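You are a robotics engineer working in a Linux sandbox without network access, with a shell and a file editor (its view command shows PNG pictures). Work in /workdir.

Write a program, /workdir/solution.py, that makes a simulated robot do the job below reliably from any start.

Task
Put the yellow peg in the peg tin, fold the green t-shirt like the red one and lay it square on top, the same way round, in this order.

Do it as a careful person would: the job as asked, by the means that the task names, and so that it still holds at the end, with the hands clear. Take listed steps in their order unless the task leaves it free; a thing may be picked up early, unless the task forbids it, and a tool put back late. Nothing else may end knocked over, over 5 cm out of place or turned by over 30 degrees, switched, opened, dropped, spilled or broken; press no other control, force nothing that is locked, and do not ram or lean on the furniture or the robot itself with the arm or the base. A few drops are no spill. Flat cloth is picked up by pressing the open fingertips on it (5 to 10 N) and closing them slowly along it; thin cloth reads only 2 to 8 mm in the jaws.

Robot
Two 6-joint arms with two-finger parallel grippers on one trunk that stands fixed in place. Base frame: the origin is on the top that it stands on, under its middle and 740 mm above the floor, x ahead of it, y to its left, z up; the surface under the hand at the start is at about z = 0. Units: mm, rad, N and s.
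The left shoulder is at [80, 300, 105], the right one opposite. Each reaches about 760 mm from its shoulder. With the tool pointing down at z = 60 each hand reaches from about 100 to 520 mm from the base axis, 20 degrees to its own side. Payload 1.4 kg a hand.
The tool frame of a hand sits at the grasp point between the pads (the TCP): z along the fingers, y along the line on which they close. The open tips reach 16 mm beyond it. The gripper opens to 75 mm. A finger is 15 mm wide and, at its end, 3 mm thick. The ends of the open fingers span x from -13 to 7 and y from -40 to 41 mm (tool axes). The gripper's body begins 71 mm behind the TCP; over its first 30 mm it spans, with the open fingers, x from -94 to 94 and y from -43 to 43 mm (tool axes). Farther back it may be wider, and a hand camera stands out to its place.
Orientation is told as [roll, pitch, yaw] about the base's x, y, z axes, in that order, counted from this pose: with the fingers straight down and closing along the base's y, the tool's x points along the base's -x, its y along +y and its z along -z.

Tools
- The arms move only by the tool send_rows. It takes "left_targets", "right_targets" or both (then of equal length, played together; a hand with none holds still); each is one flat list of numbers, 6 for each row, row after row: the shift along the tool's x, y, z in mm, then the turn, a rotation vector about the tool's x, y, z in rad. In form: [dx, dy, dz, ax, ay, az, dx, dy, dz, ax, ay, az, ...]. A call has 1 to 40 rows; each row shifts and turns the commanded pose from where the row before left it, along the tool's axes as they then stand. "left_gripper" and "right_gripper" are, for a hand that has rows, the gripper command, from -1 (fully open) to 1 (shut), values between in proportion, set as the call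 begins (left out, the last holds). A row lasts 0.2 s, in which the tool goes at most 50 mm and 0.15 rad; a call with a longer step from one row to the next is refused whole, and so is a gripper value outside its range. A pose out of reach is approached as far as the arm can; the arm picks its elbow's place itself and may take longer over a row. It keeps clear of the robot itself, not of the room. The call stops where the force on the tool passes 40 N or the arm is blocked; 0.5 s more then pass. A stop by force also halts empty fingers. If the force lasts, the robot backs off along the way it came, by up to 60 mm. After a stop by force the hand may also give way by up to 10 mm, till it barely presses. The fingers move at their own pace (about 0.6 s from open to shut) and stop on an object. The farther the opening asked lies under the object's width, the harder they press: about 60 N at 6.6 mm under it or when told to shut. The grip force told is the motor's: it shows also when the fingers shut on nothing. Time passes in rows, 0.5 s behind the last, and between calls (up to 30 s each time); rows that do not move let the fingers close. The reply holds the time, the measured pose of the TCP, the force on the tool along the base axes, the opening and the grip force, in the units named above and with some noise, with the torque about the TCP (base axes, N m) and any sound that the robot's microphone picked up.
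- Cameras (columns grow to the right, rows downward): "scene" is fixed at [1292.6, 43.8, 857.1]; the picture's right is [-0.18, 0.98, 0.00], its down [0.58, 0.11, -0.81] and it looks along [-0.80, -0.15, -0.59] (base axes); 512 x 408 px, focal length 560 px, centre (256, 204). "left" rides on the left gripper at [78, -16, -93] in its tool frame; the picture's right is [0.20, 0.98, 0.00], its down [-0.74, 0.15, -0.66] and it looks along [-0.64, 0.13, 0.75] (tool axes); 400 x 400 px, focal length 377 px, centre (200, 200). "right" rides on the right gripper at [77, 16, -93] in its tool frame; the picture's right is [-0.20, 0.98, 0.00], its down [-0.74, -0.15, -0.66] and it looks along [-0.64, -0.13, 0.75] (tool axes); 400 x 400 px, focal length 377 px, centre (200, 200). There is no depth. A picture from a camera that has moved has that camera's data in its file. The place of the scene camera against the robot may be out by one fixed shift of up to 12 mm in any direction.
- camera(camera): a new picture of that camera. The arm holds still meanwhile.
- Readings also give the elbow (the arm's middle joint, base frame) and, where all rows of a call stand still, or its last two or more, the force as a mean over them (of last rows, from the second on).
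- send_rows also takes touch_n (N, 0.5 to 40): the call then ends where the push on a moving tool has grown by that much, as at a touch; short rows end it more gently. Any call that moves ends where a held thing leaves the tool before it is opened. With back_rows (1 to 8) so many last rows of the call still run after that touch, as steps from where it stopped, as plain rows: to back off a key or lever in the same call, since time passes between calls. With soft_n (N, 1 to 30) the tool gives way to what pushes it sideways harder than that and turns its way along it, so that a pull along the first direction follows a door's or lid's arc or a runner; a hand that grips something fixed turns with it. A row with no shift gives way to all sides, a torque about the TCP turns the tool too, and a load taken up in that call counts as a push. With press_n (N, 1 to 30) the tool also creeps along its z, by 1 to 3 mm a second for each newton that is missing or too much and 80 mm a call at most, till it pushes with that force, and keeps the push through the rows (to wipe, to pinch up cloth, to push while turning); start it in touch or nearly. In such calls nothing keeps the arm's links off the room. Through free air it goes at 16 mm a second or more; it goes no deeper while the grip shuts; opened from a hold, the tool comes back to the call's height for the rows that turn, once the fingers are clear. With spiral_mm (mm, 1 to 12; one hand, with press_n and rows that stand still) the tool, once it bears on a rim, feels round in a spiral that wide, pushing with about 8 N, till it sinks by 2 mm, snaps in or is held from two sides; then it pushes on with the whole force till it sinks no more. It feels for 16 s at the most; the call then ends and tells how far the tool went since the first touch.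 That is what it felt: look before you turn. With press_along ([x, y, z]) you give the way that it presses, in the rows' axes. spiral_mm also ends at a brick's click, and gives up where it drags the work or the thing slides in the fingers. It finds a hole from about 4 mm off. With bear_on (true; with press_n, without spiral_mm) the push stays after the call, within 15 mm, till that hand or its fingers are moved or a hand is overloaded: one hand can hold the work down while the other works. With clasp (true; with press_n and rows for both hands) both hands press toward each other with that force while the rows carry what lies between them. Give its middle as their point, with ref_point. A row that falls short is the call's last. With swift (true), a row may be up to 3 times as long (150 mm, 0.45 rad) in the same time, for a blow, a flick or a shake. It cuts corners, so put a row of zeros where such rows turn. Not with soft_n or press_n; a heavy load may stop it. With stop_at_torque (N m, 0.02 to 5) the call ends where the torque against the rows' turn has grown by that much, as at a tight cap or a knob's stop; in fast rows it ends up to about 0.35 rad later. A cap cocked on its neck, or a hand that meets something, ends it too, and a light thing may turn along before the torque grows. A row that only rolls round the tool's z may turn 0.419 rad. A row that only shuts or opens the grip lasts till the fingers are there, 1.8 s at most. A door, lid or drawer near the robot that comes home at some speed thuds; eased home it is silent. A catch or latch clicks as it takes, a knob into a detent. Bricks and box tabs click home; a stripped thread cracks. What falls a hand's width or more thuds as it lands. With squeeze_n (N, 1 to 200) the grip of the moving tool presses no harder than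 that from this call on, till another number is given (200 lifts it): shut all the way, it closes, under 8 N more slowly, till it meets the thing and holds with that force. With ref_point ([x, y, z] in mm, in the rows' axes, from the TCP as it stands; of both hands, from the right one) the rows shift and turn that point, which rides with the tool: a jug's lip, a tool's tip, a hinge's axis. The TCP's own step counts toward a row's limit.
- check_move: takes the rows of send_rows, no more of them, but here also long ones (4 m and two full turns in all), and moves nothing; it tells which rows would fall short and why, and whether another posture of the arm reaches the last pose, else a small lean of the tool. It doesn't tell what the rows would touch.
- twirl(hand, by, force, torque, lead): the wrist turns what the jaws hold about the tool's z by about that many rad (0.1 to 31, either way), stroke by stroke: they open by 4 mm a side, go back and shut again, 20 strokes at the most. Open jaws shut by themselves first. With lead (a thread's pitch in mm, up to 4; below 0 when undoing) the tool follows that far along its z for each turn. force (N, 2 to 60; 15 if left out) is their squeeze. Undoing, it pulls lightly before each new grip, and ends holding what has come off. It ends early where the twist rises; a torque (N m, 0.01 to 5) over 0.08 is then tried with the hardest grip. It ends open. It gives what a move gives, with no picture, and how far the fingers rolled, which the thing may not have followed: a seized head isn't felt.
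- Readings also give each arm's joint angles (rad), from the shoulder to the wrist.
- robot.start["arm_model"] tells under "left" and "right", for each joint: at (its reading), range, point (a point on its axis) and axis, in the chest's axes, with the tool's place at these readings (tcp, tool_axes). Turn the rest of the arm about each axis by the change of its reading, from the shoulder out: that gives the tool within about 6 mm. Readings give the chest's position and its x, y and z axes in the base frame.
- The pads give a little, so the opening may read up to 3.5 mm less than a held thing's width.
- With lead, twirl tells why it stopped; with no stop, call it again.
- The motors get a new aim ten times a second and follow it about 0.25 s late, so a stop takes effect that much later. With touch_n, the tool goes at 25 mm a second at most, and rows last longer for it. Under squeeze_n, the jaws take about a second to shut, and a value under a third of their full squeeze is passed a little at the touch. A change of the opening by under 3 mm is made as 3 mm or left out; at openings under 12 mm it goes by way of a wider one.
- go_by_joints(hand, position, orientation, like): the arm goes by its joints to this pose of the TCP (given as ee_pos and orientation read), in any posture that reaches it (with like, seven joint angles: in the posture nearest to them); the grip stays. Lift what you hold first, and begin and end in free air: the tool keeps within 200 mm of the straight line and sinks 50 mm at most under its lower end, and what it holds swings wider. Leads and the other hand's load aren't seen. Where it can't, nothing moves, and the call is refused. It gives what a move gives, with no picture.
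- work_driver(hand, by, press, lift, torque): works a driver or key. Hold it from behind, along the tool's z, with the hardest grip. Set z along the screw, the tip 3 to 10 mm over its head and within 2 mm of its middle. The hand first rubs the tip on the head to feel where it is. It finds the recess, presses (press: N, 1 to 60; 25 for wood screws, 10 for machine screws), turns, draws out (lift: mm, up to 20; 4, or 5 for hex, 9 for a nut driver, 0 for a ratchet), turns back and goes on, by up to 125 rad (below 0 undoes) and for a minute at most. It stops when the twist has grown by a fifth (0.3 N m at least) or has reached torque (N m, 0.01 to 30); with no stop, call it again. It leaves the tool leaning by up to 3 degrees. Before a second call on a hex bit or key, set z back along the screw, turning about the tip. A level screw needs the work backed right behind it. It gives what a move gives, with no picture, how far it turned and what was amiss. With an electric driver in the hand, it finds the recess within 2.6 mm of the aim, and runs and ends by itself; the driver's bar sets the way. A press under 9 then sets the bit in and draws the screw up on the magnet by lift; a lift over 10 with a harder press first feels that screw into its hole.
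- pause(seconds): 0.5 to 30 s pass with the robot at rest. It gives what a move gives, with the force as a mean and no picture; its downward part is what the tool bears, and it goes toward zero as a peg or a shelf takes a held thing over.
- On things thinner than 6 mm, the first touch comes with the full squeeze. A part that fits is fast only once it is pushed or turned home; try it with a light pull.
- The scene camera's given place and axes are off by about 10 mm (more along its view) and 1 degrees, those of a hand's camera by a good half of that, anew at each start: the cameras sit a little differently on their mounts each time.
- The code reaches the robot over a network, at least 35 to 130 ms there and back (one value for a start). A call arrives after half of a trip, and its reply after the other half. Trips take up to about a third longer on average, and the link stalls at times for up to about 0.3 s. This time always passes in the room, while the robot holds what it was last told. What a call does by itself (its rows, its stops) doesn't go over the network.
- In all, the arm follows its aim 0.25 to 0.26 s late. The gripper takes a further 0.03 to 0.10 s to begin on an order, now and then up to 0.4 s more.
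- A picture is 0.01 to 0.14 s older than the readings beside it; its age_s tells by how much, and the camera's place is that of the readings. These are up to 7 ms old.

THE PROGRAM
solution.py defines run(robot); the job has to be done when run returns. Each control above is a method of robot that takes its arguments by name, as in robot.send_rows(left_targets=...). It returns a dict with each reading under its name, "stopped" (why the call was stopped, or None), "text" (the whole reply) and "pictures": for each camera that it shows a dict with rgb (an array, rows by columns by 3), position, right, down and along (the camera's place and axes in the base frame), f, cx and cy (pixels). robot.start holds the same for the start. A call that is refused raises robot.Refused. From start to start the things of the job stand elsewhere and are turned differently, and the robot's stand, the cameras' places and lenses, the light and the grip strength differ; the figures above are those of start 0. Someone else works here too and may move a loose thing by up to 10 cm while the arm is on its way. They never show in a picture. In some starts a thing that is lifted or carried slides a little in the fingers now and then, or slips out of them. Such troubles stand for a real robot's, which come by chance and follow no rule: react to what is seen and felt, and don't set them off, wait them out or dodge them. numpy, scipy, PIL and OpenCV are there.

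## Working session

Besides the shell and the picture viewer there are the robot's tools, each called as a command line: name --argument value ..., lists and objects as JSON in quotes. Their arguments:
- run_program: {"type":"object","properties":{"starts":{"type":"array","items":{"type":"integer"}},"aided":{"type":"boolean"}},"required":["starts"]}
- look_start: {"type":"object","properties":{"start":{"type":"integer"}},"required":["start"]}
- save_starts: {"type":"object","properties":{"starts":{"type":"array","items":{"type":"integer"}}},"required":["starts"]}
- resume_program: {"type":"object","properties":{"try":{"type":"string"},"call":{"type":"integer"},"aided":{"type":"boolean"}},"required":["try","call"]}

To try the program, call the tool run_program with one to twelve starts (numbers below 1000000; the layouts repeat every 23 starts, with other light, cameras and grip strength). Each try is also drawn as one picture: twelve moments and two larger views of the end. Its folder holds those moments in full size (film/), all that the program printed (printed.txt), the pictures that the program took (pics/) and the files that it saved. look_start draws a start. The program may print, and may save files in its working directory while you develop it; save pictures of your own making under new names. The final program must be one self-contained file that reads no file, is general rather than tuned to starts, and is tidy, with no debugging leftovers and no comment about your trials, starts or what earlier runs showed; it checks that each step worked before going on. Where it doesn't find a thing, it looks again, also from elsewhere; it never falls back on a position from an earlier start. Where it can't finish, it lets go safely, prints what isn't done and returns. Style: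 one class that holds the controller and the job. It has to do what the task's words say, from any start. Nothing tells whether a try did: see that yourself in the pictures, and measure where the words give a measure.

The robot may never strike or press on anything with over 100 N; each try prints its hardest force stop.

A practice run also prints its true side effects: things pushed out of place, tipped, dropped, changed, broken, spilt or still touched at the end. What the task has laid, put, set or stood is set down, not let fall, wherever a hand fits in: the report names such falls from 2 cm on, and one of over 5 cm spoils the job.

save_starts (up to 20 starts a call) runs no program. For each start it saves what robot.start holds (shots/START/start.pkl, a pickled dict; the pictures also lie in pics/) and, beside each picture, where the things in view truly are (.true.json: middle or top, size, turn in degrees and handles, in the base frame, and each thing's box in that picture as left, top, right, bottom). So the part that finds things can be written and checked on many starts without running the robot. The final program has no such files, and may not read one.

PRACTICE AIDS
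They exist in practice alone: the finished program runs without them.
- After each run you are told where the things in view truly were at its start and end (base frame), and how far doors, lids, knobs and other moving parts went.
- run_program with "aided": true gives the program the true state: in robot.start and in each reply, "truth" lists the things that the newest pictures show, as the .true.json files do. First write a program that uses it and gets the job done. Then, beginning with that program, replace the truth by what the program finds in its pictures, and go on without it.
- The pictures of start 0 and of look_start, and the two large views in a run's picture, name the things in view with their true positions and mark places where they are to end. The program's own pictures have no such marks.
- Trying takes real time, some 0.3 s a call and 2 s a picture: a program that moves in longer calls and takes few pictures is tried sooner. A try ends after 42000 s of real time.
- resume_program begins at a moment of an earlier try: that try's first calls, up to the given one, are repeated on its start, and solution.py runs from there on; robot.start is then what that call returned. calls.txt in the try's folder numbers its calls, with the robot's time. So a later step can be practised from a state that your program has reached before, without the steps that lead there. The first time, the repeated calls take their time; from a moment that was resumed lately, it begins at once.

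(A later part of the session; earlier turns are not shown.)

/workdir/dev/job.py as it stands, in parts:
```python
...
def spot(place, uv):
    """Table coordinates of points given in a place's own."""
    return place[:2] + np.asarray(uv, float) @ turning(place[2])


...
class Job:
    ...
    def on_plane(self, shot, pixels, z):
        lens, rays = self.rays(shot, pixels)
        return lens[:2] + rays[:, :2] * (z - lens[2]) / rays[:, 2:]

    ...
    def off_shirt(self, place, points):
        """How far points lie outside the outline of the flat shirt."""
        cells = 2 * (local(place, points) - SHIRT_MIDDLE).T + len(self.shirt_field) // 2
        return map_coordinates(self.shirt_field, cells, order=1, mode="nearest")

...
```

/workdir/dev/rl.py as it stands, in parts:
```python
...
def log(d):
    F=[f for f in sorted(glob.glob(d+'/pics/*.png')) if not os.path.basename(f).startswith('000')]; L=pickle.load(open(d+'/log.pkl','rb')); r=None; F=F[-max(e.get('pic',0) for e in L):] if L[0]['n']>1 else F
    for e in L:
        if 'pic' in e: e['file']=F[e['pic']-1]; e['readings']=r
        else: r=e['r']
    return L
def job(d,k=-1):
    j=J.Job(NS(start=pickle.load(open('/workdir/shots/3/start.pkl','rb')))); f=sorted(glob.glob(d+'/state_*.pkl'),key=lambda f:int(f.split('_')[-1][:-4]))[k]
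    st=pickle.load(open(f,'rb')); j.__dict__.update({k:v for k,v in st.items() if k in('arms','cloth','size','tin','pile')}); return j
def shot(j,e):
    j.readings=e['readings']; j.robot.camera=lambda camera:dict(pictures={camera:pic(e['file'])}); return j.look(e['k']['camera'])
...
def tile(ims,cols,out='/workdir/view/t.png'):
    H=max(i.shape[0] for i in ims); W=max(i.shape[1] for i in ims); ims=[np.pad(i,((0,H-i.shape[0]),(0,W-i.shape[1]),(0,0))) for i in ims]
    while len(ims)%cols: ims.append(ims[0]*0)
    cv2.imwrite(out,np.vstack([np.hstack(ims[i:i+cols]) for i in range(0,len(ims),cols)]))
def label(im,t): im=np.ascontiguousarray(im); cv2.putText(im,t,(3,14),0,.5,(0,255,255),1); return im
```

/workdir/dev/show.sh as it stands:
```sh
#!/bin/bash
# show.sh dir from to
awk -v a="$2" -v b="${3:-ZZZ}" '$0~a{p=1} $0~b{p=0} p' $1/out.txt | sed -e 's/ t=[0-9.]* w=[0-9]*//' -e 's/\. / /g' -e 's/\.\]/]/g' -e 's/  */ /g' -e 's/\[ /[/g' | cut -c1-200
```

run_program --starts '[529,530,534,537,540,542,543,545,547,548,549,550]'

```text
start 529: the program ran to its end; ended at 282 s after 121 calls; force stops 0; side effects: none; picture: runs/041_start529/film.png
truly, at the start (base frame, mm): yellow peg middle [463.0, -185.0, 8.0], turned -22.0 degrees; camp tin top [386.0, -327.0, 4.0], turned 112.0 degrees; green t-shirt middle [419.0, 60.0, 2.0], its own corners (two of the hem, then the upper outer ends) [[650.0, 227.0, 2.0], [650.0, -106.0, 2.0], [304.0, -192.0, 3.0], [304.0, 312.0, 3.0]], the middle of its top edge [216.0, 60.0, 2.0], 100% lying open; peg tin middle [386.0, -327.0, 18.0], turned 112.0 degrees; dolly peg middle [387.0, -348.0, 12.0], turned 22.0 degrees; dolly peg middle [405.0, -361.0, 12.0], turned -158.0 degrees; folded red t-shirt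 middle [502.0, 479.0, 31.0], turned 98.0 degrees; folded blue t-shirt middle [500.0, 482.0, 10.0], turned 96.0 degrees; lamp battery middle [320.0, -620.0, 141.0], turned 94.0 degrees; battery charger middle [490.0, -680.0, 150.0], turned -90.0 degrees; lamp battery middle [320.0, -700.0, 141.0], turned 97.0 degrees; kitchen scale middle [170.0, -680.0, 129.0], turned 180.0 degrees
truly, at the end (base frame, mm): yellow peg middle [380.0, -309.0, 12.0], turned 24.0 degrees; camp tin top [386.0, -327.0, 4.0], turned 112.0 degrees; green t-shirt middle [503.0, 471.0, 54.0], its own corners (two of the hem, then the upper outer ends) [[391.0, 407.0, 46.0], [392.0, 501.0, 47.0], [491.0, 410.0, 63.0], [472.0, 517.0, 52.0]], the middle of its top edge [420.0, 470.0, 55.0], 26% lying open; lamp battery middle [320.0, -620.0, 141.0], turned 94.0 degrees; dolly peg middle [387.0, -348.0, 12.0], turned 22.0 degrees; peg tin middle [386.0, -327.0, 18.0], turned 112.0 degrees; dolly peg middle [405.0, -361.0, 12.0], turned -158.0 degrees; kitchen scale middle [170.0, -680.0, 129.0], turned 180.0 degrees; lamp battery middle [320.0, -700.0, 141.0], turned 97.0 degrees; folded red t-shirt middle [502.0, 479.0, 31.0], turned 98.0 degrees; folded blue t-shirt middle [500.0, 482.0, 10.0], turned 96.0 degrees; battery charger middle [490.0, -680.0, 150.0], turned -90.0 degrees

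start 530: the program ran to its end; ended at 288 s after 125 calls; force stops 0; side effects: none; picture: runs/041_start530/film.png
truly, at the start (base frame, mm): yellow peg middle [559.0, -326.0, 8.0], turned -97.0 degrees; camp tin top [369.0, -279.0, 4.0], turned 101.0 degrees; green t-shirt middle [328.0, 71.0, 2.0], its own corners (two of the hem, then the upper outer ends) [[566.0, 228.0, 2.0], [552.0, -105.0, 2.0], [203.0, -176.0, 3.0], [224.0, 328.0, 3.0]], the middle of its top edge [125.0, 80.0, 2.0], 100% lying open; dolly peg middle [381.0, -316.0, 12.0], turned -169.0 degrees; dolly peg middle [365.0, -299.0, 12.0], turned 11.0 degrees; peg tin middle [369.0, -279.0, 18.0], turned 101.0 degrees; folded red t-shirt middle [439.0, 394.0, 31.0], turned 89.0 degrees; folded blue t-shirt middle [440.0, 404.0, 10.0], turned 86.0 degrees
truly, at the end (base frame, mm): yellow peg middle [368.0, -260.0, 12.0], turned -169.0 degrees; camp tin top [369.0, -279.0, 4.0], turned 101.0 degrees; green t-shirt middle [444.0, 390.0, 56.0], its own corners (two of the hem, then the upper outer ends) [[322.0, 347.0, 49.0], [355.0, 425.0, 47.0], [434.0, 357.0, 60.0], [431.0, 449.0, 55.0]], the middle of its top edge [356.0, 396.0, 66.0], 25% lying open; dolly peg middle [365.0, -299.0, 12.0], turned 11.0 degrees; dolly peg middle [381.0, -316.0, 12.0], turned -169.0 degrees; folded red t-shirt middle [439.0, 394.0, 31.0], turned 89.0 degrees; peg tin middle [369.0, -279.0, 18.0], turned 101.0 degrees; folded blue t-shirt middle [440.0, 404.0, 10.0], turned 86.0 degrees

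start 534: the program ran to its end; ended at 330 s after 133 calls; force stops 0; side effects: none; picture: runs/041_start534/film.png
truly, at the start (base frame, mm): yellow peg middle [425.0, -208.0, 8.0], turned -144.0 degrees; camp tin top [286.0, -239.0, 4.0], turned 84.0 degrees; green t-shirt middle [366.0, 131.0, 2.0], its own corners (two of the hem, then the upper outer ends) [[599.0, 295.0, 2.0], [596.0, -38.0, 2.0], [249.0, -120.0, 3.0], [254.0, 385.0, 3.0]], the middle of its top edge [163.0, 133.0, 2.0], 100% lying open; dolly peg middle [287.0, -277.0, 12.0], turned 174.0 degrees; peg tin middle [286.0, -239.0, 18.0], turned 84.0 degrees; dolly peg middle [277.0, -257.0, 12.0], turned -6.0 degrees; kitchen scale middle [120.0, -580.0, 129.0], turned 180.0 degrees
truly, at the end (base frame, mm): yellow peg middle [297.0, -216.0, 12.0], turned 174.0 degrees; camp tin top [286.0, -239.0, 4.0], turned 84.0 degrees; green t-shirt middle [381.0, 571.0, 54.0], its own corners (two of the hem, then the upper outer ends) [[279.0, 499.0, 56.0], [275.0, 583.0, 49.0], [376.0, 571.0, 51.0], [361.0, 608.0, 50.0]], the middle of its top edge [290.0, 554.0, 65.0], 27% lying open; lamp battery middle [270.0, -520.0, 141.0], turned 94.0 degrees; kitchen scale tare button middle [65.0, -494.0, 139.0], slid to -0.0 (shut 0.0, open 2.0); kitchen scale middle [120.0, -580.0, 129.0], turned 180.0 degrees; battery charger middle [440.0, -580.0, 150.0], turned -90.0 degrees; dolly peg middle [287.0, -277.0, 12.0], turned 174.0 degrees; dolly peg middle [277.0, -257.0, 12.0], turned -6.0 degrees; peg tin middle [286.0, -239.0, 18.0], turned 84.0 degrees
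truly, parts that move: kitchen scale tare button slides from 0 (shut) to 2 (open) mm: -0 at the start, -0 to -0 on the way, -0 at the end

start 537: the program ran to its end; ended at 361 s after 145 calls; force stops 0; side effects: none; picture: runs/041_start537/film.png
truly, at the start (base frame, mm): yellow peg middle [462.0, -295.0, 8.0], turned -125.0 degrees; camp tin top [391.0, -140.0, 4.0], turned 93.0 degrees; green t-shirt middle [386.0, 155.0, 2.0], its own corners (two of the hem, then the upper outer ends) [[612.0, 329.0, 2.0], [623.0, -4.0, 2.0], [279.0, -101.0, 3.0], [263.0, 403.0, 3.0]], the middle of its top edge [183.0, 148.0, 2.0], 100% lying open; dolly peg middle [398.0, -177.0, 12.0], turned -177.0 degrees; dolly peg middle [385.0, -159.0, 12.0], turned 3.0 degrees; peg tin middle [391.0, -140.0, 18.0], turned 93.0 degrees; lamp battery middle [270.0, -520.0, 141.0], turned 94.0 degrees; folded red t-shirt middle [495.0, 546.0, 31.0], turned 92.0 degrees; folded blue t-shirt middle [495.0, 554.0, 10.0], turned 89.0 degrees; kitchen scale middle [120.0, -580.0, 129.0], turned 180.0 degrees
truly, at the end (base frame, mm): yellow peg middle [397.0, -117.0, 12.0], turned -177.0 degrees; camp tin top [391.0, -140.0, 4.0], turned 93.0 degrees; green t-shirt middle [490.0, 528.0, 54.0], its own corners (two of the hem, then the upper outer ends) [[377.0, 499.0, 45.0], [385.0, 589.0, 49.0], [465.0, 485.0, 52.0], [464.0, 580.0, 57.0]], the middle of its top edge [394.0, 527.0, 50.0], 26% lying open; lamp battery middle [270.0, -520.0, 141.0], turned 94.0 degrees; kitchen scale tare button middle [65.0, -494.0, 139.0], slid to -0.0 (shut 0.0, open 2.0); kitchen scale middle [120.0, -580.0, 129.0], turned 180.0 degrees; battery charger middle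 [440.0, -580.0, 150.0], turned -90.0 degrees; folded red t-shirt middle [496.0, 548.0, 31.0], turned 92.0 degrees; dolly peg middle [398.0, -177.0, 12.0], turned -177.0 degrees; dolly peg middle [385.0, -159.0, 12.0], turned 3.0 degrees; peg tin middle [391.0, -140.0, 18.0], turned 93.0 degrees
truly, parts that move: kitchen scale tare button slides from 0 (shut) to 2 (open) mm: -0 at the start, -0 to -0 on the way, -0 at the end

start 540: the program ran to its end; ended at 316 s after 131 calls; force stops 0; side effects: none; picture: runs/041_start540/film.png
truly, at the start (base frame, mm): yellow peg middle [503.0, -252.0, 8.0], turned 91.0 degrees; camp tin top [385.0, -307.0, 4.0], turned 68.0 degrees; green t-shirt middle [345.0, 21.0, 2.0], its own corners (two of the hem, then the upper outer ends) [[566.0, 201.0, 2.0], [586.0, -131.0, 2.0], [246.0, -238.0, 3.0], [214.0, 265.0, 3.0]], the middle of its top edge [143.0, 8.0, 2.0], 100% lying open; peg tin middle [385.0, -307.0, 18.0], turned 68.0 degrees; dolly peg middle [371.0, -322.0, 12.0], turned -22.0 degrees; dolly peg middle [375.0, -344.0, 12.0], turned 158.0 degrees; folded red t-shirt middle [362.0, 424.0, 31.0], turned 81.0 degrees; folded blue t-shirt middle [365.0, 438.0, 10.0], turned 79.0 degrees
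truly, at the end (base frame, mm): yellow peg middle [396.0, -288.0, 12.0], turned -24.0 degrees; camp tin top [385.0, -307.0, 4.0], turned 68.0 degrees; green t-shirt middle [364.0, 413.0, 54.0], its own corners (two of the hem, then the upper outer ends) [[239.0, 409.0, 46.0], [272.0, 463.0, 48.0], [333.0, 372.0, 56.0], [336.0, 465.0, 51.0]], the middle of its top edge [276.0, 433.0, 61.0], 26% lying open; folded red t-shirt middle [362.0, 424.0, 31.0], turned 81.0 degrees; folded blue t-shirt middle [365.0, 438.0, 10.0], turned 79.0 degrees; dolly peg middle [375.0, -344.0, 12.0], turned 158.0 degrees; dolly peg middle [371.0, -322.0, 12.0], turned -22.0 degrees; peg tin middle [385.0, -307.0, 18.0], turned 68.0 degrees

start 542: the program ran to its end; ended at 160 s after 59 calls; force stops 0; side effects: none; picture: runs/041_start542/film.png
truly, at the start (base frame, mm): yellow peg middle [542.0, -146.0, 8.0], turned 111.0 degrees; camp tin top [308.0, -237.0, 4.0], turned 71.0 degrees; green t-shirt middle [331.0, 171.0, 2.0], its own corners (two of the hem, then the upper outer ends) [[559.0, 342.0, 2.0], [566.0, 9.0, 2.0], [221.0, -84.0, 3.0], [211.0, 421.0, 3.0]], the middle of its top edge [128.0, 167.0, 2.0], 100% lying open; dolly peg middle [301.0, -274.0, 12.0], turned 161.0 degrees; peg tin middle [308.0, -237.0, 18.0], turned 71.0 degrees; dolly peg middle [296.0, -253.0, 12.0], turned -19.0 degrees; folded blue t-shirt middle [391.0, 565.0, 10.0], turned 76.0 degrees; kitchen scale middle [70.0, -580.0, 129.0], turned 180.0 degrees
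truly, at the end (base frame, mm): yellow peg middle [316.0, -213.0, 12.0], turned 162.0 degrees; camp tin top [308.0, -237.0, 4.0], turned 71.0 degrees; green t-shirt middle [331.0, 171.0, 2.0], its own corners (two of the hem, then the upper outer ends) [[559.0, 342.0, 2.0], [566.0, 9.0, 2.0], [221.0, -84.0, 3.0], [211.0, 421.0, 3.0]], the middle of its top edge [128.0, 167.0, 2.0], 100% lying open; lamp battery middle [220.0, -520.0, 141.0], turned 94.0 degrees; battery charger middle [390.0, -580.0, 150.0], turned -90.0 degrees; kitchen scale tare button middle [15.0, -494.0, 139.0], slid to -0.0 (shut 0.0, open 2.0); kitchen scale middle [70.0, -580.0, 129.0], turned 180.0 degrees; dolly peg middle [301.0, -274.0, 12.0], turned 161.0 degrees; dolly peg middle [296.0, -253.0, 12.0], turned -19.0 degrees; folded red t-shirt middle [388.0, 554.0, 31.0], turned 79.0 degrees; peg tin middle [308.0, -237.0, 18.0], turned 71.0 degrees; folded blue t-shirt middle [391.0, 565.0, 10.0], turned 76.0 degrees
truly, parts that move: kitchen scale tare button slides from 0 (shut) to 2 (open) mm: -0 at the start, -0 to -0 on the way, -0 at the end

start 543: the program ran to its end; ended at 338 s after 138 calls; force stops 0; side effects: none; picture: runs/041_start543/film.png
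truly, at the start (base frame, mm): yellow peg middle [489.0, -406.0, 8.0], turned -56.0 degrees; camp tin top [478.0, -224.0, 4.0], turned 78.0 degrees; green t-shirt middle [434.0, 46.0, 2.0], its own corners (two of the hem, then the upper outer ends) [[677.0, 196.0, 2.0], [653.0, -137.0, 2.0], [301.0, -197.0, 3.0], [338.0, 307.0, 3.0]], the middle of its top edge [232.0, 61.0, 2.0], 100% lying open; dolly peg middle [467.0, -242.0, 12.0], turned -12.0 degrees; dolly peg middle [475.0, -263.0, 12.0], turned 168.0 degrees; peg tin middle [478.0, -224.0, 18.0], turned 78.0 degrees; folded red t-shirt middle [431.0, 445.0, 31.0], turned 115.0 degrees; folded blue t-shirt middle [429.0, 455.0, 10.0], turned 113.0 degrees; lamp battery middle [320.0, -620.0, 141.0], turned 94.0 degrees; battery charger middle [490.0, -680.0, 150.0], turned -90.0 degrees; lamp battery middle [320.0, -700.0, 141.0], turned 97.0 degrees; kitchen scale middle [170.0, -680.0, 129.0], turned 180.0 degrees
truly, at the end (base frame, mm): yellow peg middle [478.0, -203.0, 12.0], turned -12.0 degrees; camp tin top [478.0, -224.0, 4.0], turned 78.0 degrees; green t-shirt middle [433.0, 434.0, 55.0], its own corners (two of the hem, then the upper outer ends) [[343.0, 354.0, 48.0], [330.0, 425.0, 44.0], [412.0, 449.0, 52.0], [392.0, 483.0, 56.0]], the middle of its top edge [340.0, 408.0, 53.0], 26% lying open; lamp battery middle [320.0, -620.0, 141.0], turned 94.0 degrees; kitchen scale tare button middle [115.0, -594.0, 139.0], slid to -0.0 (shut 0.0, open 2.0); folded red t-shirt middle [431.0, 445.0, 31.0], turned 115.0 degrees; kitchen scale middle [170.0, -680.0, 129.0], turned 180.0 degrees; lamp battery middle [320.0, -700.0, 141.0], turned 97.0 degrees; folded blue t-shirt middle [429.0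, 455.0, 10.0], turned 113.0 degrees; dolly peg middle [467.0, -242.0, 12.0], turned -12.0 degrees; dolly peg middle [475.0, -263.0, 12.0], turned 168.0 degrees; peg tin middle [478.0, -224.0, 18.0], turned 78.0 degrees; battery charger middle [490.0, -680.0, 150.0], turned -90.0 degrees
truly, parts that move: kitchen scale tare button slides from 0 (shut) to 2 (open) mm: -0 at the start, -0 to -0 on the way, -0 at the end

start 545: the program ran to its end; ended at 307 s after 127 calls; force stops 0; side effects: none; picture: runs/041_start545/film.png
truly, at the start (base frame, mm): yellow peg middle [473.0, -204.0, 8.0], turned -53.0 degrees; camp tin top [317.0, -258.0, 4.0], turned 102.0 degrees; green t-shirt middle [346.0, 147.0, 2.0], its own corners (two of the hem, then the upper outer ends) [[578.0, 313.0, 2.0], [577.0, -20.0, 2.0], [230.0, -105.0, 3.0], [232.0, 400.0, 3.0]], the middle of its top edge [143.0, 148.0, 2.0], 100% lying open; dolly peg middle [330.0, -294.0, 12.0], turned -168.0 degrees; dolly peg middle [315.0, -278.0, 12.0], turned 12.0 degrees; peg tin middle [317.0, -258.0, 18.0], turned 102.0 degrees; folded red t-shirt middle [453.0, 532.0, 31.0], turned 118.0 degrees; folded blue t-shirt middle [450.0, 543.0, 10.0], turned 115.0 degrees; lamp battery middle [270.0, -570.0, 141.0], turned 94.0 degrees; battery charger middle [440.0, -630.0, 150.0], turned -90.0 degrees; lamp battery middle [270.0, -650.0, 141.0], turned 97.0 degrees; kitchen scale middle [120.0, -630.0, 129.0], turned 180.0 degrees
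truly, at the end (base frame, mm): yellow peg middle [322.0, -234.0, 12.0], turned 12.0 degrees; camp tin top [317.0, -258.0, 4.0], turned 102.0 degrees; green t-shirt middle [456.0, 525.0, 55.0], its own corners (two of the hem, then the upper outer ends) [[372.0, 441.0, 48.0], [347.0, 527.0, 46.0], [465.0, 466.0, 57.0], [402.0, 562.0, 54.0]], the middle of its top edge [368.0, 493.0, 54.0], 25% lying open; lamp battery middle [270.0, -570.0, 141.0], turned 94.0 degrees; lamp battery middle [270.0, -650.0, 141.0], turned 97.0 degrees; dolly peg middle [330.0, -294.0, 12.0], turned -168.0 degrees; dolly peg middle [315.0, -278.0, 12.0], turned 12.0 degrees; kitchen scale middle [120.0, -630.0, 129.0], turned 180.0 degrees; peg tin middle [317.0, -258.0, 18.0], turned 102.0 degrees; battery charger middle [440.0, -630.0, 150.0], turned -90.0 degrees; folded red t-shirt middle [453.0, 532.0, 31.0], turned 118.0 degrees; folded blue t-shirt middle [450.0, 543.0, 10.0], turned 115.0 degrees

start 547: the program ran to its end; ended at 138 s after 55 calls; force stops 0; side effects: none; picture: runs/041_start547/film.png
truly, at the start (base frame, mm): yellow peg middle [427.0, -303.0, 8.0], turned -94.0 degrees; camp tin top [312.0, -202.0, 4.0], turned 112.0 degrees; green t-shirt middle [355.0, 145.0, 2.0], its own corners (two of the hem, then the upper outer ends) [[573.0, 328.0, 2.0], [598.0, -4.0, 2.0], [262.0, -114.0, 2.0], [221.0, 388.0, 3.0]], the middle of its top edge [153.0, 129.0, 2.0], 100% lying open; dolly peg middle [331.0, -235.0, 12.0], turned -158.0 degrees; dolly peg middle [313.0, -222.0, 12.0], turned 22.0 degrees; peg tin middle [312.0, -202.0, 18.0], turned 112.0 degrees; folded red t-shirt middle [449.0, 556.0, 31.0], turned 60.0 degrees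; folded blue t-shirt middle [456.0, 558.0, 10.0], turned 57.0 degrees
truly, at the end (base frame, mm): yellow peg middle [315.0, -178.0, 12.0], turned -157.0 degrees; camp tin top [312.0, -202.0, 4.0], turned 112.0 degrees; green t-shirt middle [355.0, 145.0, 2.0], its own corners (two of the hem, then the upper outer ends) [[573.0, 328.0, 2.0], [598.0, -4.0, 2.0], [262.0, -114.0, 2.0], [221.0, 388.0, 3.0]], the middle of its top edge [153.0, 129.0, 2.0], 100% lying open; lamp battery middle [270.0, -520.0, 141.0], turned 94.0 degrees; kitchen scale tare button middle [65.0, -494.0, 139.0], slid to -0.0 (shut 0.0, open 2.0); kitchen scale middle [120.0, -580.0, 129.0], turned 180.0 degrees; battery charger middle [440.0, -580.0, 150.0], turned -90.0 degrees; dolly peg middle [331.0, -235.0, 12.0], turned -158.0 degrees; dolly peg middle [313.0, -222.0, 12.0], turned 22.0 degrees; peg tin middle [312.0, -202.0, 18.0], turned 112.0 degrees; folded red t-shirt middle [449.0, 556.0, 31.0], turned 60.0 degrees; folded blue t-shirt middle [456.0, 558.0, 10.0], turned 57.0 degrees
truly, parts that move: kitchen scale tare button slides from 0 (shut) to 2 (open) mm: -0 at the start, -0 to -0 on the way, -0 at the end

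start 548: the program ran to its end; ended at 312 s after 127 calls; force stops 0; side effects: none; picture: runs/041_start548/film.png
truly, at the start (base frame, mm): yellow peg middle [509.0, -238.0, 8.0], turned 66.0 degrees; camp tin top [352.0, -314.0, 4.0], turned 55.0 degrees; green t-shirt middle [321.0, 61.0, 2.0], its own corners (two of the hem, then the upper outer ends) [[538.0, 246.0, 2.0], [565.0, -85.0, 2.0], [227.0, -199.0, 3.0], [186.0, 304.0, 3.0]], the middle of its top edge [119.0, 45.0, 2.0], 100% lying open; peg tin middle [352.0, -314.0, 18.0], turned 55.0 degrees; dolly peg middle [336.0, -326.0, 12.0], turned -35.0 degrees; dolly peg middle [335.0, -348.0, 12.0], turned 145.0 degrees; folded red t-shirt middle [486.0, 396.0, 31.0], turned 94.0 degrees; folded blue t-shirt middle [484.0, 403.0, 10.0], turned 91.0 degrees; lamp battery middle [270.0, -620.0, 141.0], turned 94.0 degrees; battery charger middle [440.0, -680.0, 150.0], turned -90.0 degrees; battery charger power button middle [482.0, -728.0, 183.0], slid to -0.0 (shut 0.0, open 3.0); kitchen scale tare button middle [65.0, -594.0, 139.0], slid to -0.0 (shut 0.0, open 2.0)
truly, at the end (base frame, mm): yellow peg middle [371.0, -298.0, 12.0], turned -38.0 degrees; camp tin top [352.0, -314.0, 4.0], turned 55.0 degrees; green t-shirt middle [487.0, 380.0, 55.0], its own corners (two of the hem, then the upper outer ends) [[365.0, 327.0, 39.0], [383.0, 425.0, 45.0], [453.0, 341.0, 53.0], [515.0, 366.0, 49.0]], the middle of its top edge [394.0, 387.0, 61.0], 27% lying open; lamp battery middle [270.0, -620.0, 141.0], turned 94.0 degrees; dolly peg middle [335.0, -348.0, 12.0], turned 145.0 degrees; dolly peg middle [336.0, -326.0, 12.0], turned -35.0 degrees; peg tin middle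 [352.0, -314.0, 18.0], turned 55.0 degrees; kitchen scale tare button middle [65.0, -594.0, 139.0], slid to -0.0 (shut 0.0, open 2.0); lamp battery middle [270.0, -700.0, 141.0], turned 97.0 degrees; folded red t-shirt middle [486.0, 397.0, 31.0], turned 94.0 degrees; kitchen scale middle [120.0, -680.0, 129.0], turned 180.0 degrees; battery charger middle [440.0, -680.0, 150.0], turned -90.0 degrees; battery charger power button middle [482.0, -728.0, 183.0], slid to -0.0 (shut 0.0, open 3.0)
truly, parts that move: battery charger power button slides from 0 (shut) to 3 (open) mm: -0 at the start, -0 to -0 on the way, -0 at the end; kitchen scale tare button slides from 0 (shut) to 2 (open) mm: -0 at the start, -0 to -0 on the way, -0 at the end

start 549: the program ran to its end; ended at 354 s after 139 calls; force stops 0; side effects: none; picture: runs/041_start549/film.png
truly, at the start (base frame, mm): yellow peg middle [550.0, -78.0, 8.0], turned 119.0 degrees; camp tin top [404.0, -212.0, 4.0], turned 94.0 degrees; green t-shirt middle [325.0, 166.0, 2.0], its own corners (two of the hem, then the upper outer ends) [[563.0, 323.0, 2.0], [549.0, -10.0, 2.0], [199.0, -81.0, 3.0], [221.0, 423.0, 3.0]], the middle of its top edge [122.0, 175.0, 2.0], 100% lying open; dolly peg middle [412.0, -250.0, 12.0], turned -176.0 degrees; dolly peg middle [398.0, -231.0, 12.0], turned 4.0 degrees; peg tin middle [404.0, -212.0, 18.0], turned 94.0 degrees; lamp battery middle [270.0, -520.0, 141.0], turned 94.0 degrees; kitchen scale tare button middle [65.0, -494.0, 139.0], slid to -0.0 (shut 0.0, open 2.0); kitchen scale middle [120.0, -580.0, 129.0], turned 180.0 degrees
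truly, at the end (base frame, mm): yellow peg middle [406.0, -190.0, 12.0], turned -178.0 degrees; camp tin top [404.0, -212.0, 4.0], turned 94.0 degrees; green t-shirt middle [380.0, 547.0, 54.0], its own corners (two of the hem, then the upper outer ends) [[263.0, 542.0, 52.0], [296.0, 597.0, 49.0], [352.0, 491.0, 55.0], [353.0, 611.0, 52.0]], the middle of its top edge [288.0, 555.0, 58.0], 25% lying open; lamp battery middle [270.0, -520.0, 141.0], turned 94.0 degrees; lamp battery middle [270.0, -600.0, 141.0], turned 97.0 degrees; kitchen scale middle [120.0, -580.0, 129.0], turned 180.0 degrees; battery charger middle [440.0, -580.0, 150.0], turned -90.0 degrees; folded red t-shirt middle [381.0, 565.0, 31.0], turned 91.0 degrees; dolly peg middle [398.0, -231.0, 12.0], turned 4.0 degrees; dolly peg middle [412.0, -250.0, 12.0], turned -176.0 degrees; peg tin middle [404.0, -212.0, 18.0], turned 94.0 degrees
truly, parts that move: kitchen scale tare button slides from 0 (shut) to 2 (open) mm: -0 at the start, -0 to -0 on the way, -0 at the end

start 550: the program ran to its end; ended at 353 s after 144 calls; force stops 0; side effects: none; picture: runs/041_start550/film.png
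truly, at the start (base frame, mm): yellow peg middle [565.0, -92.0, 8.0], turned -67.0 degrees; camp tin top [395.0, -203.0, 4.0], turned 111.0 degrees; green t-shirt middle [329.0, 167.0, 2.0], its own corners (two of the hem, then the upper outer ends) [[573.0, 315.0, 2.0], [547.0, -17.0, 2.0], [195.0, -75.0, 3.0], [234.0, 428.0, 3.0]], the middle of its top edge [127.0, 183.0, 2.0], 100% lying open; dolly peg middle [413.0, -237.0, 12.0], turned -159.0 degrees; dolly peg middle [395.0, -224.0, 12.0], turned 21.0 degrees; peg tin middle [395.0, -203.0, 18.0], turned 111.0 degrees; kitchen scale tare button middle [65.0, -494.0, 139.0], slid to -0.0 (shut 0.0, open 2.0); kitchen scale middle [120.0, -580.0, 129.0], turned 180.0 degrees
truly, at the end (base frame, mm): yellow peg middle [396.0, -181.0, 12.0], turned -159.0 degrees; camp tin top [395.0, -203.0, 4.0], turned 111.0 degrees; green t-shirt middle [312.0, 522.0, 53.0], its own corners (two of the hem, then the upper outer ends) [[192.0, 503.0, 41.0], [219.0, 599.0, 48.0], [291.0, 480.0, 55.0], [301.0, 568.0, 50.0]], the middle of its top edge [214.0, 529.0, 48.0], 27% lying open; lamp battery middle [270.0, -520.0, 141.0], turned 94.0 degrees; kitchen scale tare button middle [65.0, -494.0, 139.0], slid to -0.0 (shut 0.0, open 2.0); kitchen scale middle [120.0, -580.0, 129.0], turned 180.0 degrees; battery charger middle [440.0, -580.0, 150.0], turned -90.0 degrees; folded red t-shirt middle [323.0, 544.0, 31.0], turned 89.0 degrees; folded blue t-shirt middle [324.0, 554.0, 10.0], turned 86.0 degrees; dolly peg middle [395.0, -224.0, 12.0], turned 21.0 degrees; dolly peg middle [413.0, -237.0, 12.0], turned -159.0 degrees; peg tin middle [395.0, -203.0, 18.0], turned 111.0 degrees
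truly, parts that move: kitchen scale tare button slides from 0 (shut) to 2 (open) mm: -0 at the start, -0 to -0 on the way, -0 at the end
```

```bash
cd /workdir/dev; cp job.py job_041.py; python3 land.py ../runs/041_* | cut -c1-190; python3 stages.py ../runs/041_start{529,530,534,537,540,542} | cut -c1-4,80-200; cp ../view/t.png ../view/a.png; python3 stages.py ../runs/041_start{543,545,547,548,549,550} | cut -c1-4,80-200; cp ../view/t.png ../view/b.png; grep -H '!!\|Stopped' ../runs/041_*/out.txt | cut -c1-200
```

```text
t 529 off [-3. -9.] ang -6 w 176>190 l 223>213 | touch [-12. -12.] z10 shut [-11. -15.] gap 5.2 5.2 end [-13.   6.  64.] lean 17 tilt -10 a0 -1 lead 87 trail -104
t 530 off [ 6. -3.] ang -2 w 169>181 l 220>192 | touch [-13. -12.] z11 shut [-10. -19.] gap 6.2 6.2 end [-15.   5.  63.] lean 11 tilt -11 a0 -1 lead 88 trail -94
t 534 off [  1. -14.] ang -5 w 179>200 l 215>206 | touch [-13. -11.] z9 shut [-11. -17.] gap 5.7 5.6 end [-12.   3.  61.] lean 11 tilt -10 a0 0 lead 86 trail -115
t 537 off [-18. -21.] ang -9 w 188>188 l 217>208 | touch [-7. -5.] z24 shut [-7. -6.] gap 4.0 4.0 end [-10.  -0.  61.] lean 36 tilt -9 a0 -1 lead 73 trail -115
t 540 off [ 1. -6.] ang -2 w 179>186 l 216>201 | touch [-12. -10.] z8 shut [-11. -15.] gap 5.7 5.7 end [-12.   5.  59.] lean 8 tilt -10 a0 2 lead 87 trail -100
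t 543 off [  3. -10.] ang -2 w 173>192 l 214>200 | touch [-12. -15.] z9 shut [ -9. -18.] gap 5.9 5.6 end [-9.  1. 64.] lean 11 tilt -11 a0 0 lead 86 trail -107
t 545 off [ -5. -12.] ang -6 w 181>181 l 214>204 | touch [-14. -13.] z11 shut [ -7. -18.] gap 5.4 5.4 end [-14.   2.  64.] lean 22 tilt -10 a0 1 lead 79 trail -103
t 548 off [ -5. -11.] ang -5 w 187>194 l 221>206 | touch [-10. -14.] z17 shut [ -9. -15.] gap 5.6 5.6 end [-14.   3.  61.] lean 20 tilt -11 a0 -1 lead 86 trail -109
t 549 off [ -8. -19.] ang -13 w 176>191 l 216>205 | touch [-13. -10.] z11 shut [-11. -14.] gap 4.5 4.5 end [-10.   6.  62.] lean 15 tilt -9 a0 -1 lead 77 trail -115
t 550 off [-15. -16.] ang -12 w 190>181 l 205>196 | touch [-14. -11.] z9 shut [-11. -14.] gap 5.0 4.7 end [-13.   1.  59.] lean 12 tilt -11 a0 1 lead 74 trail -107
529 [496. 486.  10.] The peg is in the tin and the green shirt lies fol
530 [442. 396.   1.] The peg is in the tin and the green shirt lies fol
534  [374. 586.  15.] Stopped: the green shirt lies 31 mm and 5 degrees 
537 e [496. 556.   5.] Stopped: the green shirt lies 38 mm and 9 degrees 
540 362. 428. -10.] The peg is in the tin and the green shirt lies fol
543  [426. 446.  26.] The peg is in the tin and the green shirt lies fol
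545  [448. 540.  29.] The peg is in the tin and the green shirt lies fol
548 e [488. 404.   5.] Stopped: the green shirt lies 25 mm and 5 degrees 
549 le [382. 568.   3.] Stopped: the green shirt lies 44 mm and 13 degrees
550 e [314. 548.   1.] Stopped: the green shirt lies 33 mm and 12 degrees
../runs/041_start534/out.txt:Stopped: the green shirt lies 31 mm and 5 degrees off the red one. Not done: checking the pile.
../runs/041_start537/out.txt:Stopped: the green shirt lies 38 mm and 9 degrees off the red one. Not done: checking the pile.
../runs/041_start542/out.txt:Stopped: the right sleeve is not where it should be. Not done: folding the sides in, folding the shirt across, turning the shirt, lining the shirt up with the pile, laying
../runs/041_start547/out.txt:Stopped: the right sleeve is not where it should be. Not done: folding the sides in, folding the shirt across, turning the shirt, lining the shirt up with the pile, laying
../runs/041_start548/out.txt:Stopped: the green shirt lies 25 mm and 5 degrees off the red one. Not done: checking the pile.
../runs/041_start549/out.txt:Stopped: the green shirt lies 44 mm and 13 degrees off the red one. Not done: checking the pile.
../runs/041_start550/out.txt:Stopped: the green shirt lies 33 mm and 12 degrees off the red one. Not done: checking the pile.
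```

View /workdir/view/a.png

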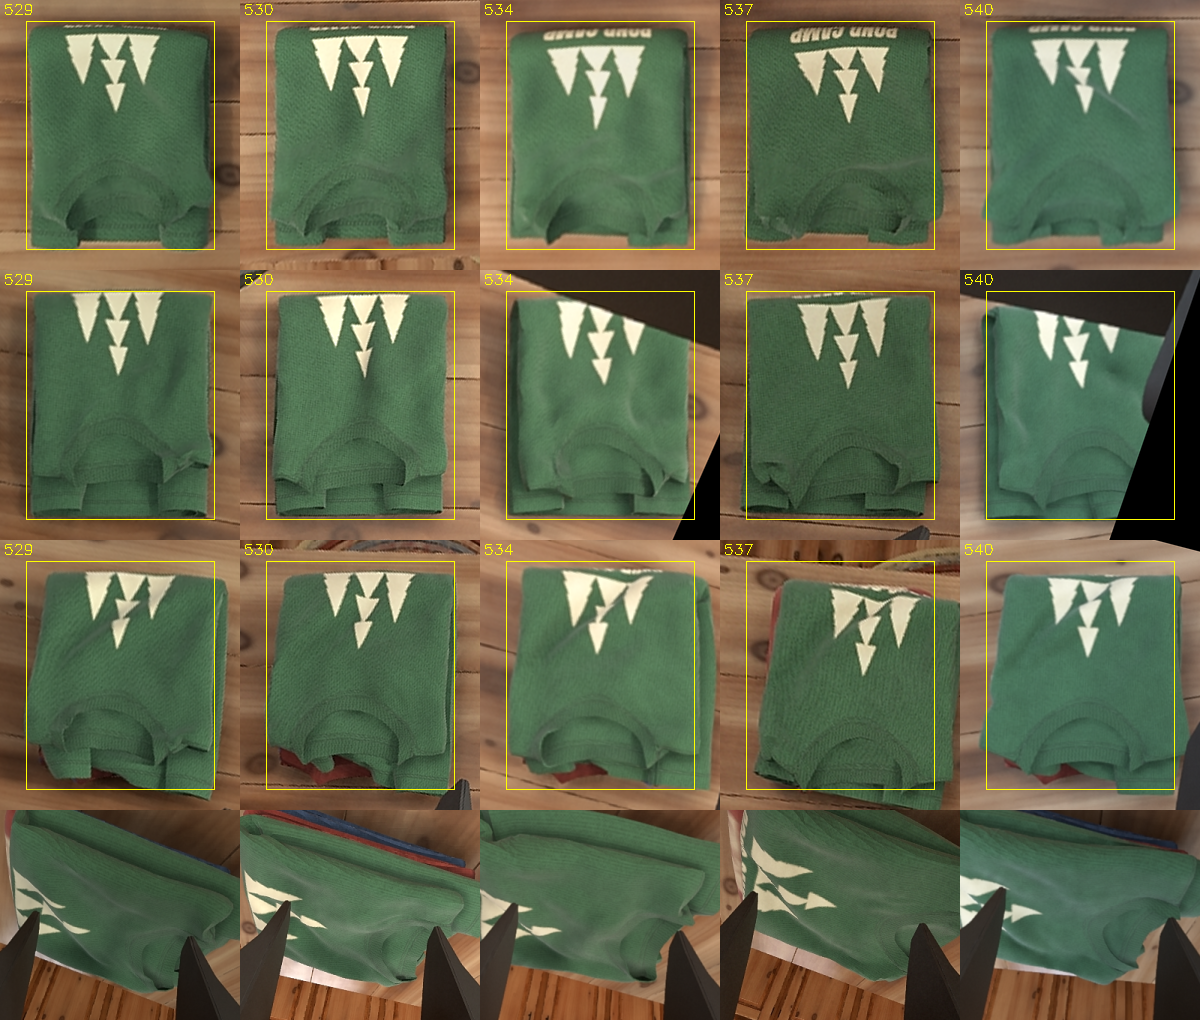

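View /workdir/view/b.png

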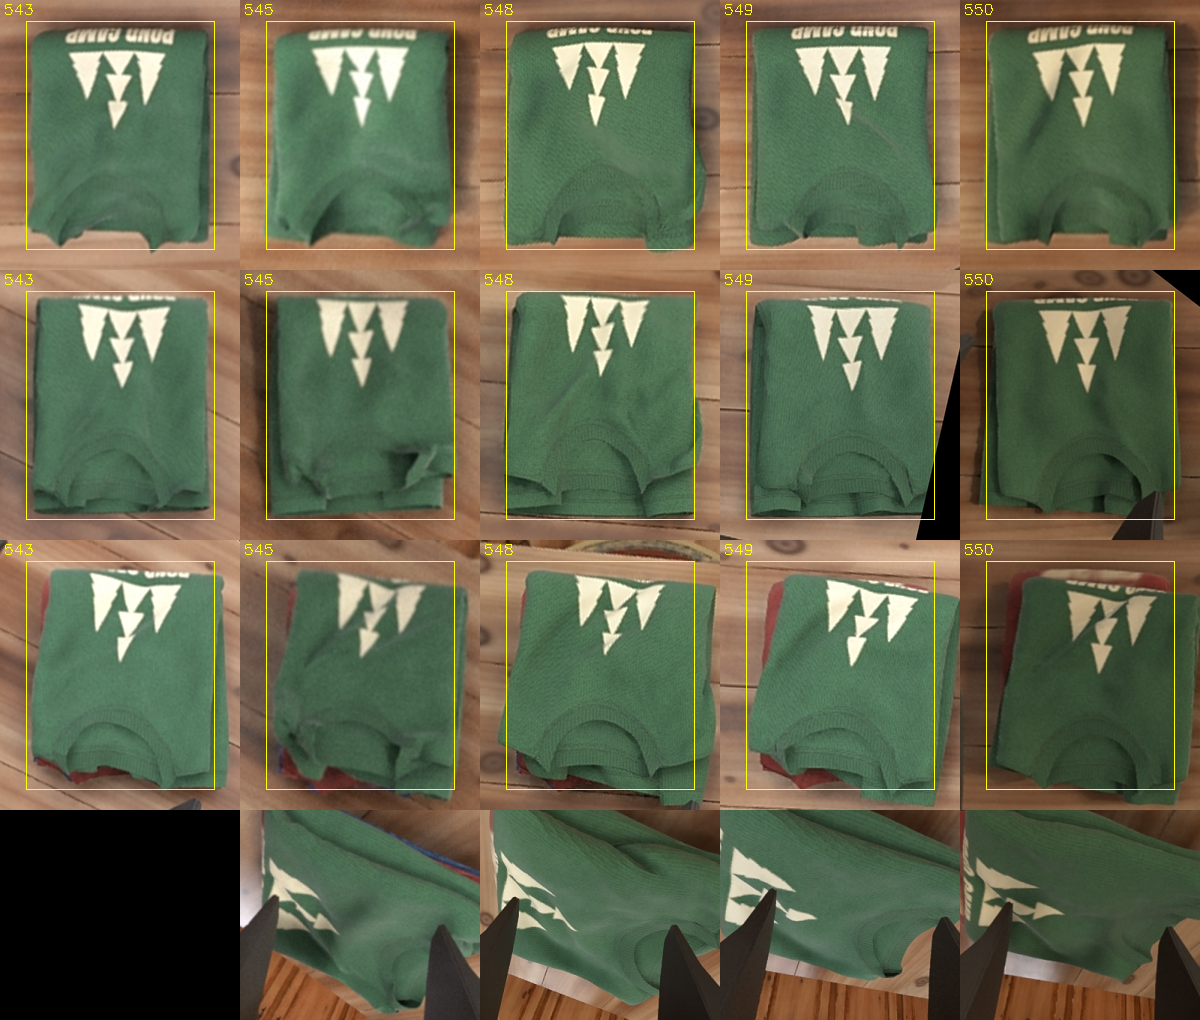

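```bash
cd /workdir/dev; for n in 542 547; do echo == $n; grep calib ../runs/041_start$n/out.txt | cut -c1-100; ./show.sh ../runs/041_start$n "===== folding the sides" | cut -c1-130; done; python3 - <<'EOF'
from rl import *
ims=[]
for n in (542,547):
    d=f'../runs/041_start{n}'; L=log(d); j=job(d); E=[e for e in L if 'p' in e and e['stage']=='folding the sides in']; c0=j.cloth.copy()
    for e in E[:4]:
        s=shot(j,e); im=cv2.imread(e['file']); pl=e['cloth']
        for x,y in s.edges: cv2.circle(im,(int(x),int(y)),1,(255,0,255),-1)
        for place,col in((pl,(0,255,255)),(c0,(255,255,0))):
            P=np.vstack([np.linspace(a,b,15) for a,b in zip(J.SHIRT,np.roll(J.SHIRT,-1,0))]); P=(np.c_[J.spot(place,P),np.full(len(P),3)]-e['p'])@e['R']; P=P[P[:,2]>20]
            for x,y in P[:,:2]/P[:,2:]*e['f']+199.5: cv2.circle(im,(int(x),int(y)),1,col,-1)
        pts=j.on_plane(s,s.edges,3); print(n,e['pic'],pl.round(1),c0.round(1),len(pts),np.median(abs(j.off_shirt(pl,pts))).round(1),np.median(abs(j.off_shirt(c0,pts))).round(1)); ims.append(label(im,str(n)))
tile(ims,4)
EOF
```

```text
== 542
#8 t=21.3 w=64 calib 2.5 [ 1.120e+02  1.702e+02 -1.000e-01]
#17 t=49.4 w=147 calib 0.8 [132.8 170.6   0.6]
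#22 t=61.6 w=186 calib 0.9 [130.7 168.9   1.1]
#45 ===== folding the sides in
#47 find the green shirt pic 17 [348 160 0] 1.18
#51 find the green shirt pic 19 [348 164 0] 1.15
#55 find the green shirt pic 21 [346 164 0] 1.15
Stopped: the right sleeve is not where it should be Not done: folding the sides in, folding the shirt across, turning the shirt, l
== 547
#8 t=20.4 w=63 calib 1.3 [175.8 122.3   4.3]
#17 t=49.5 w=152 calib 1.1 [156.2 130.5   4.1]
#22 t=62.2 w=191 calib 0.9 [154.9 129.7   4.2]
#41 ===== folding the sides in
#43 find the green shirt pic 15 [372 164 3] 1.2
#47 find the green shirt pic 17 [374 164 3] 1.2
#51 find the green shirt pic 19 [374 164 3] 1.21
Stopped: the right sleeve is not where it should be Not done: folding the sides in, folding the shirt across, turning the shirt, l
542 17 [130.7 168.9   1.1] [130.7 168.9   1.1] 689 4.0 4.0
542 18 [131.4 157.7   0.9] [130.7 168.9   1.1] 367 10.9 1.2
542 19 [131.4 157.7   0.9] [130.7 168.9   1.1] 684 2.3 3.2
542 20 [132.1 156.8   1. ] [130.7 168.9   1.1] 364 12.4 1.6
547 15 [154.9 129.7   4.2] [154.9 129.7   4.2] 636 6.0 6.0
547 16 [156.  144.7   4.2] [154.9 129.7   4.2] 740 11.4 1.6
547 17 [156.  144.7   4.2] [154.9 129.7   4.2] 703 2.2 7.1
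547 18 [159.6 147.3   4. ] [154.9 129.7   4.2] 741 11.5 2.0
```

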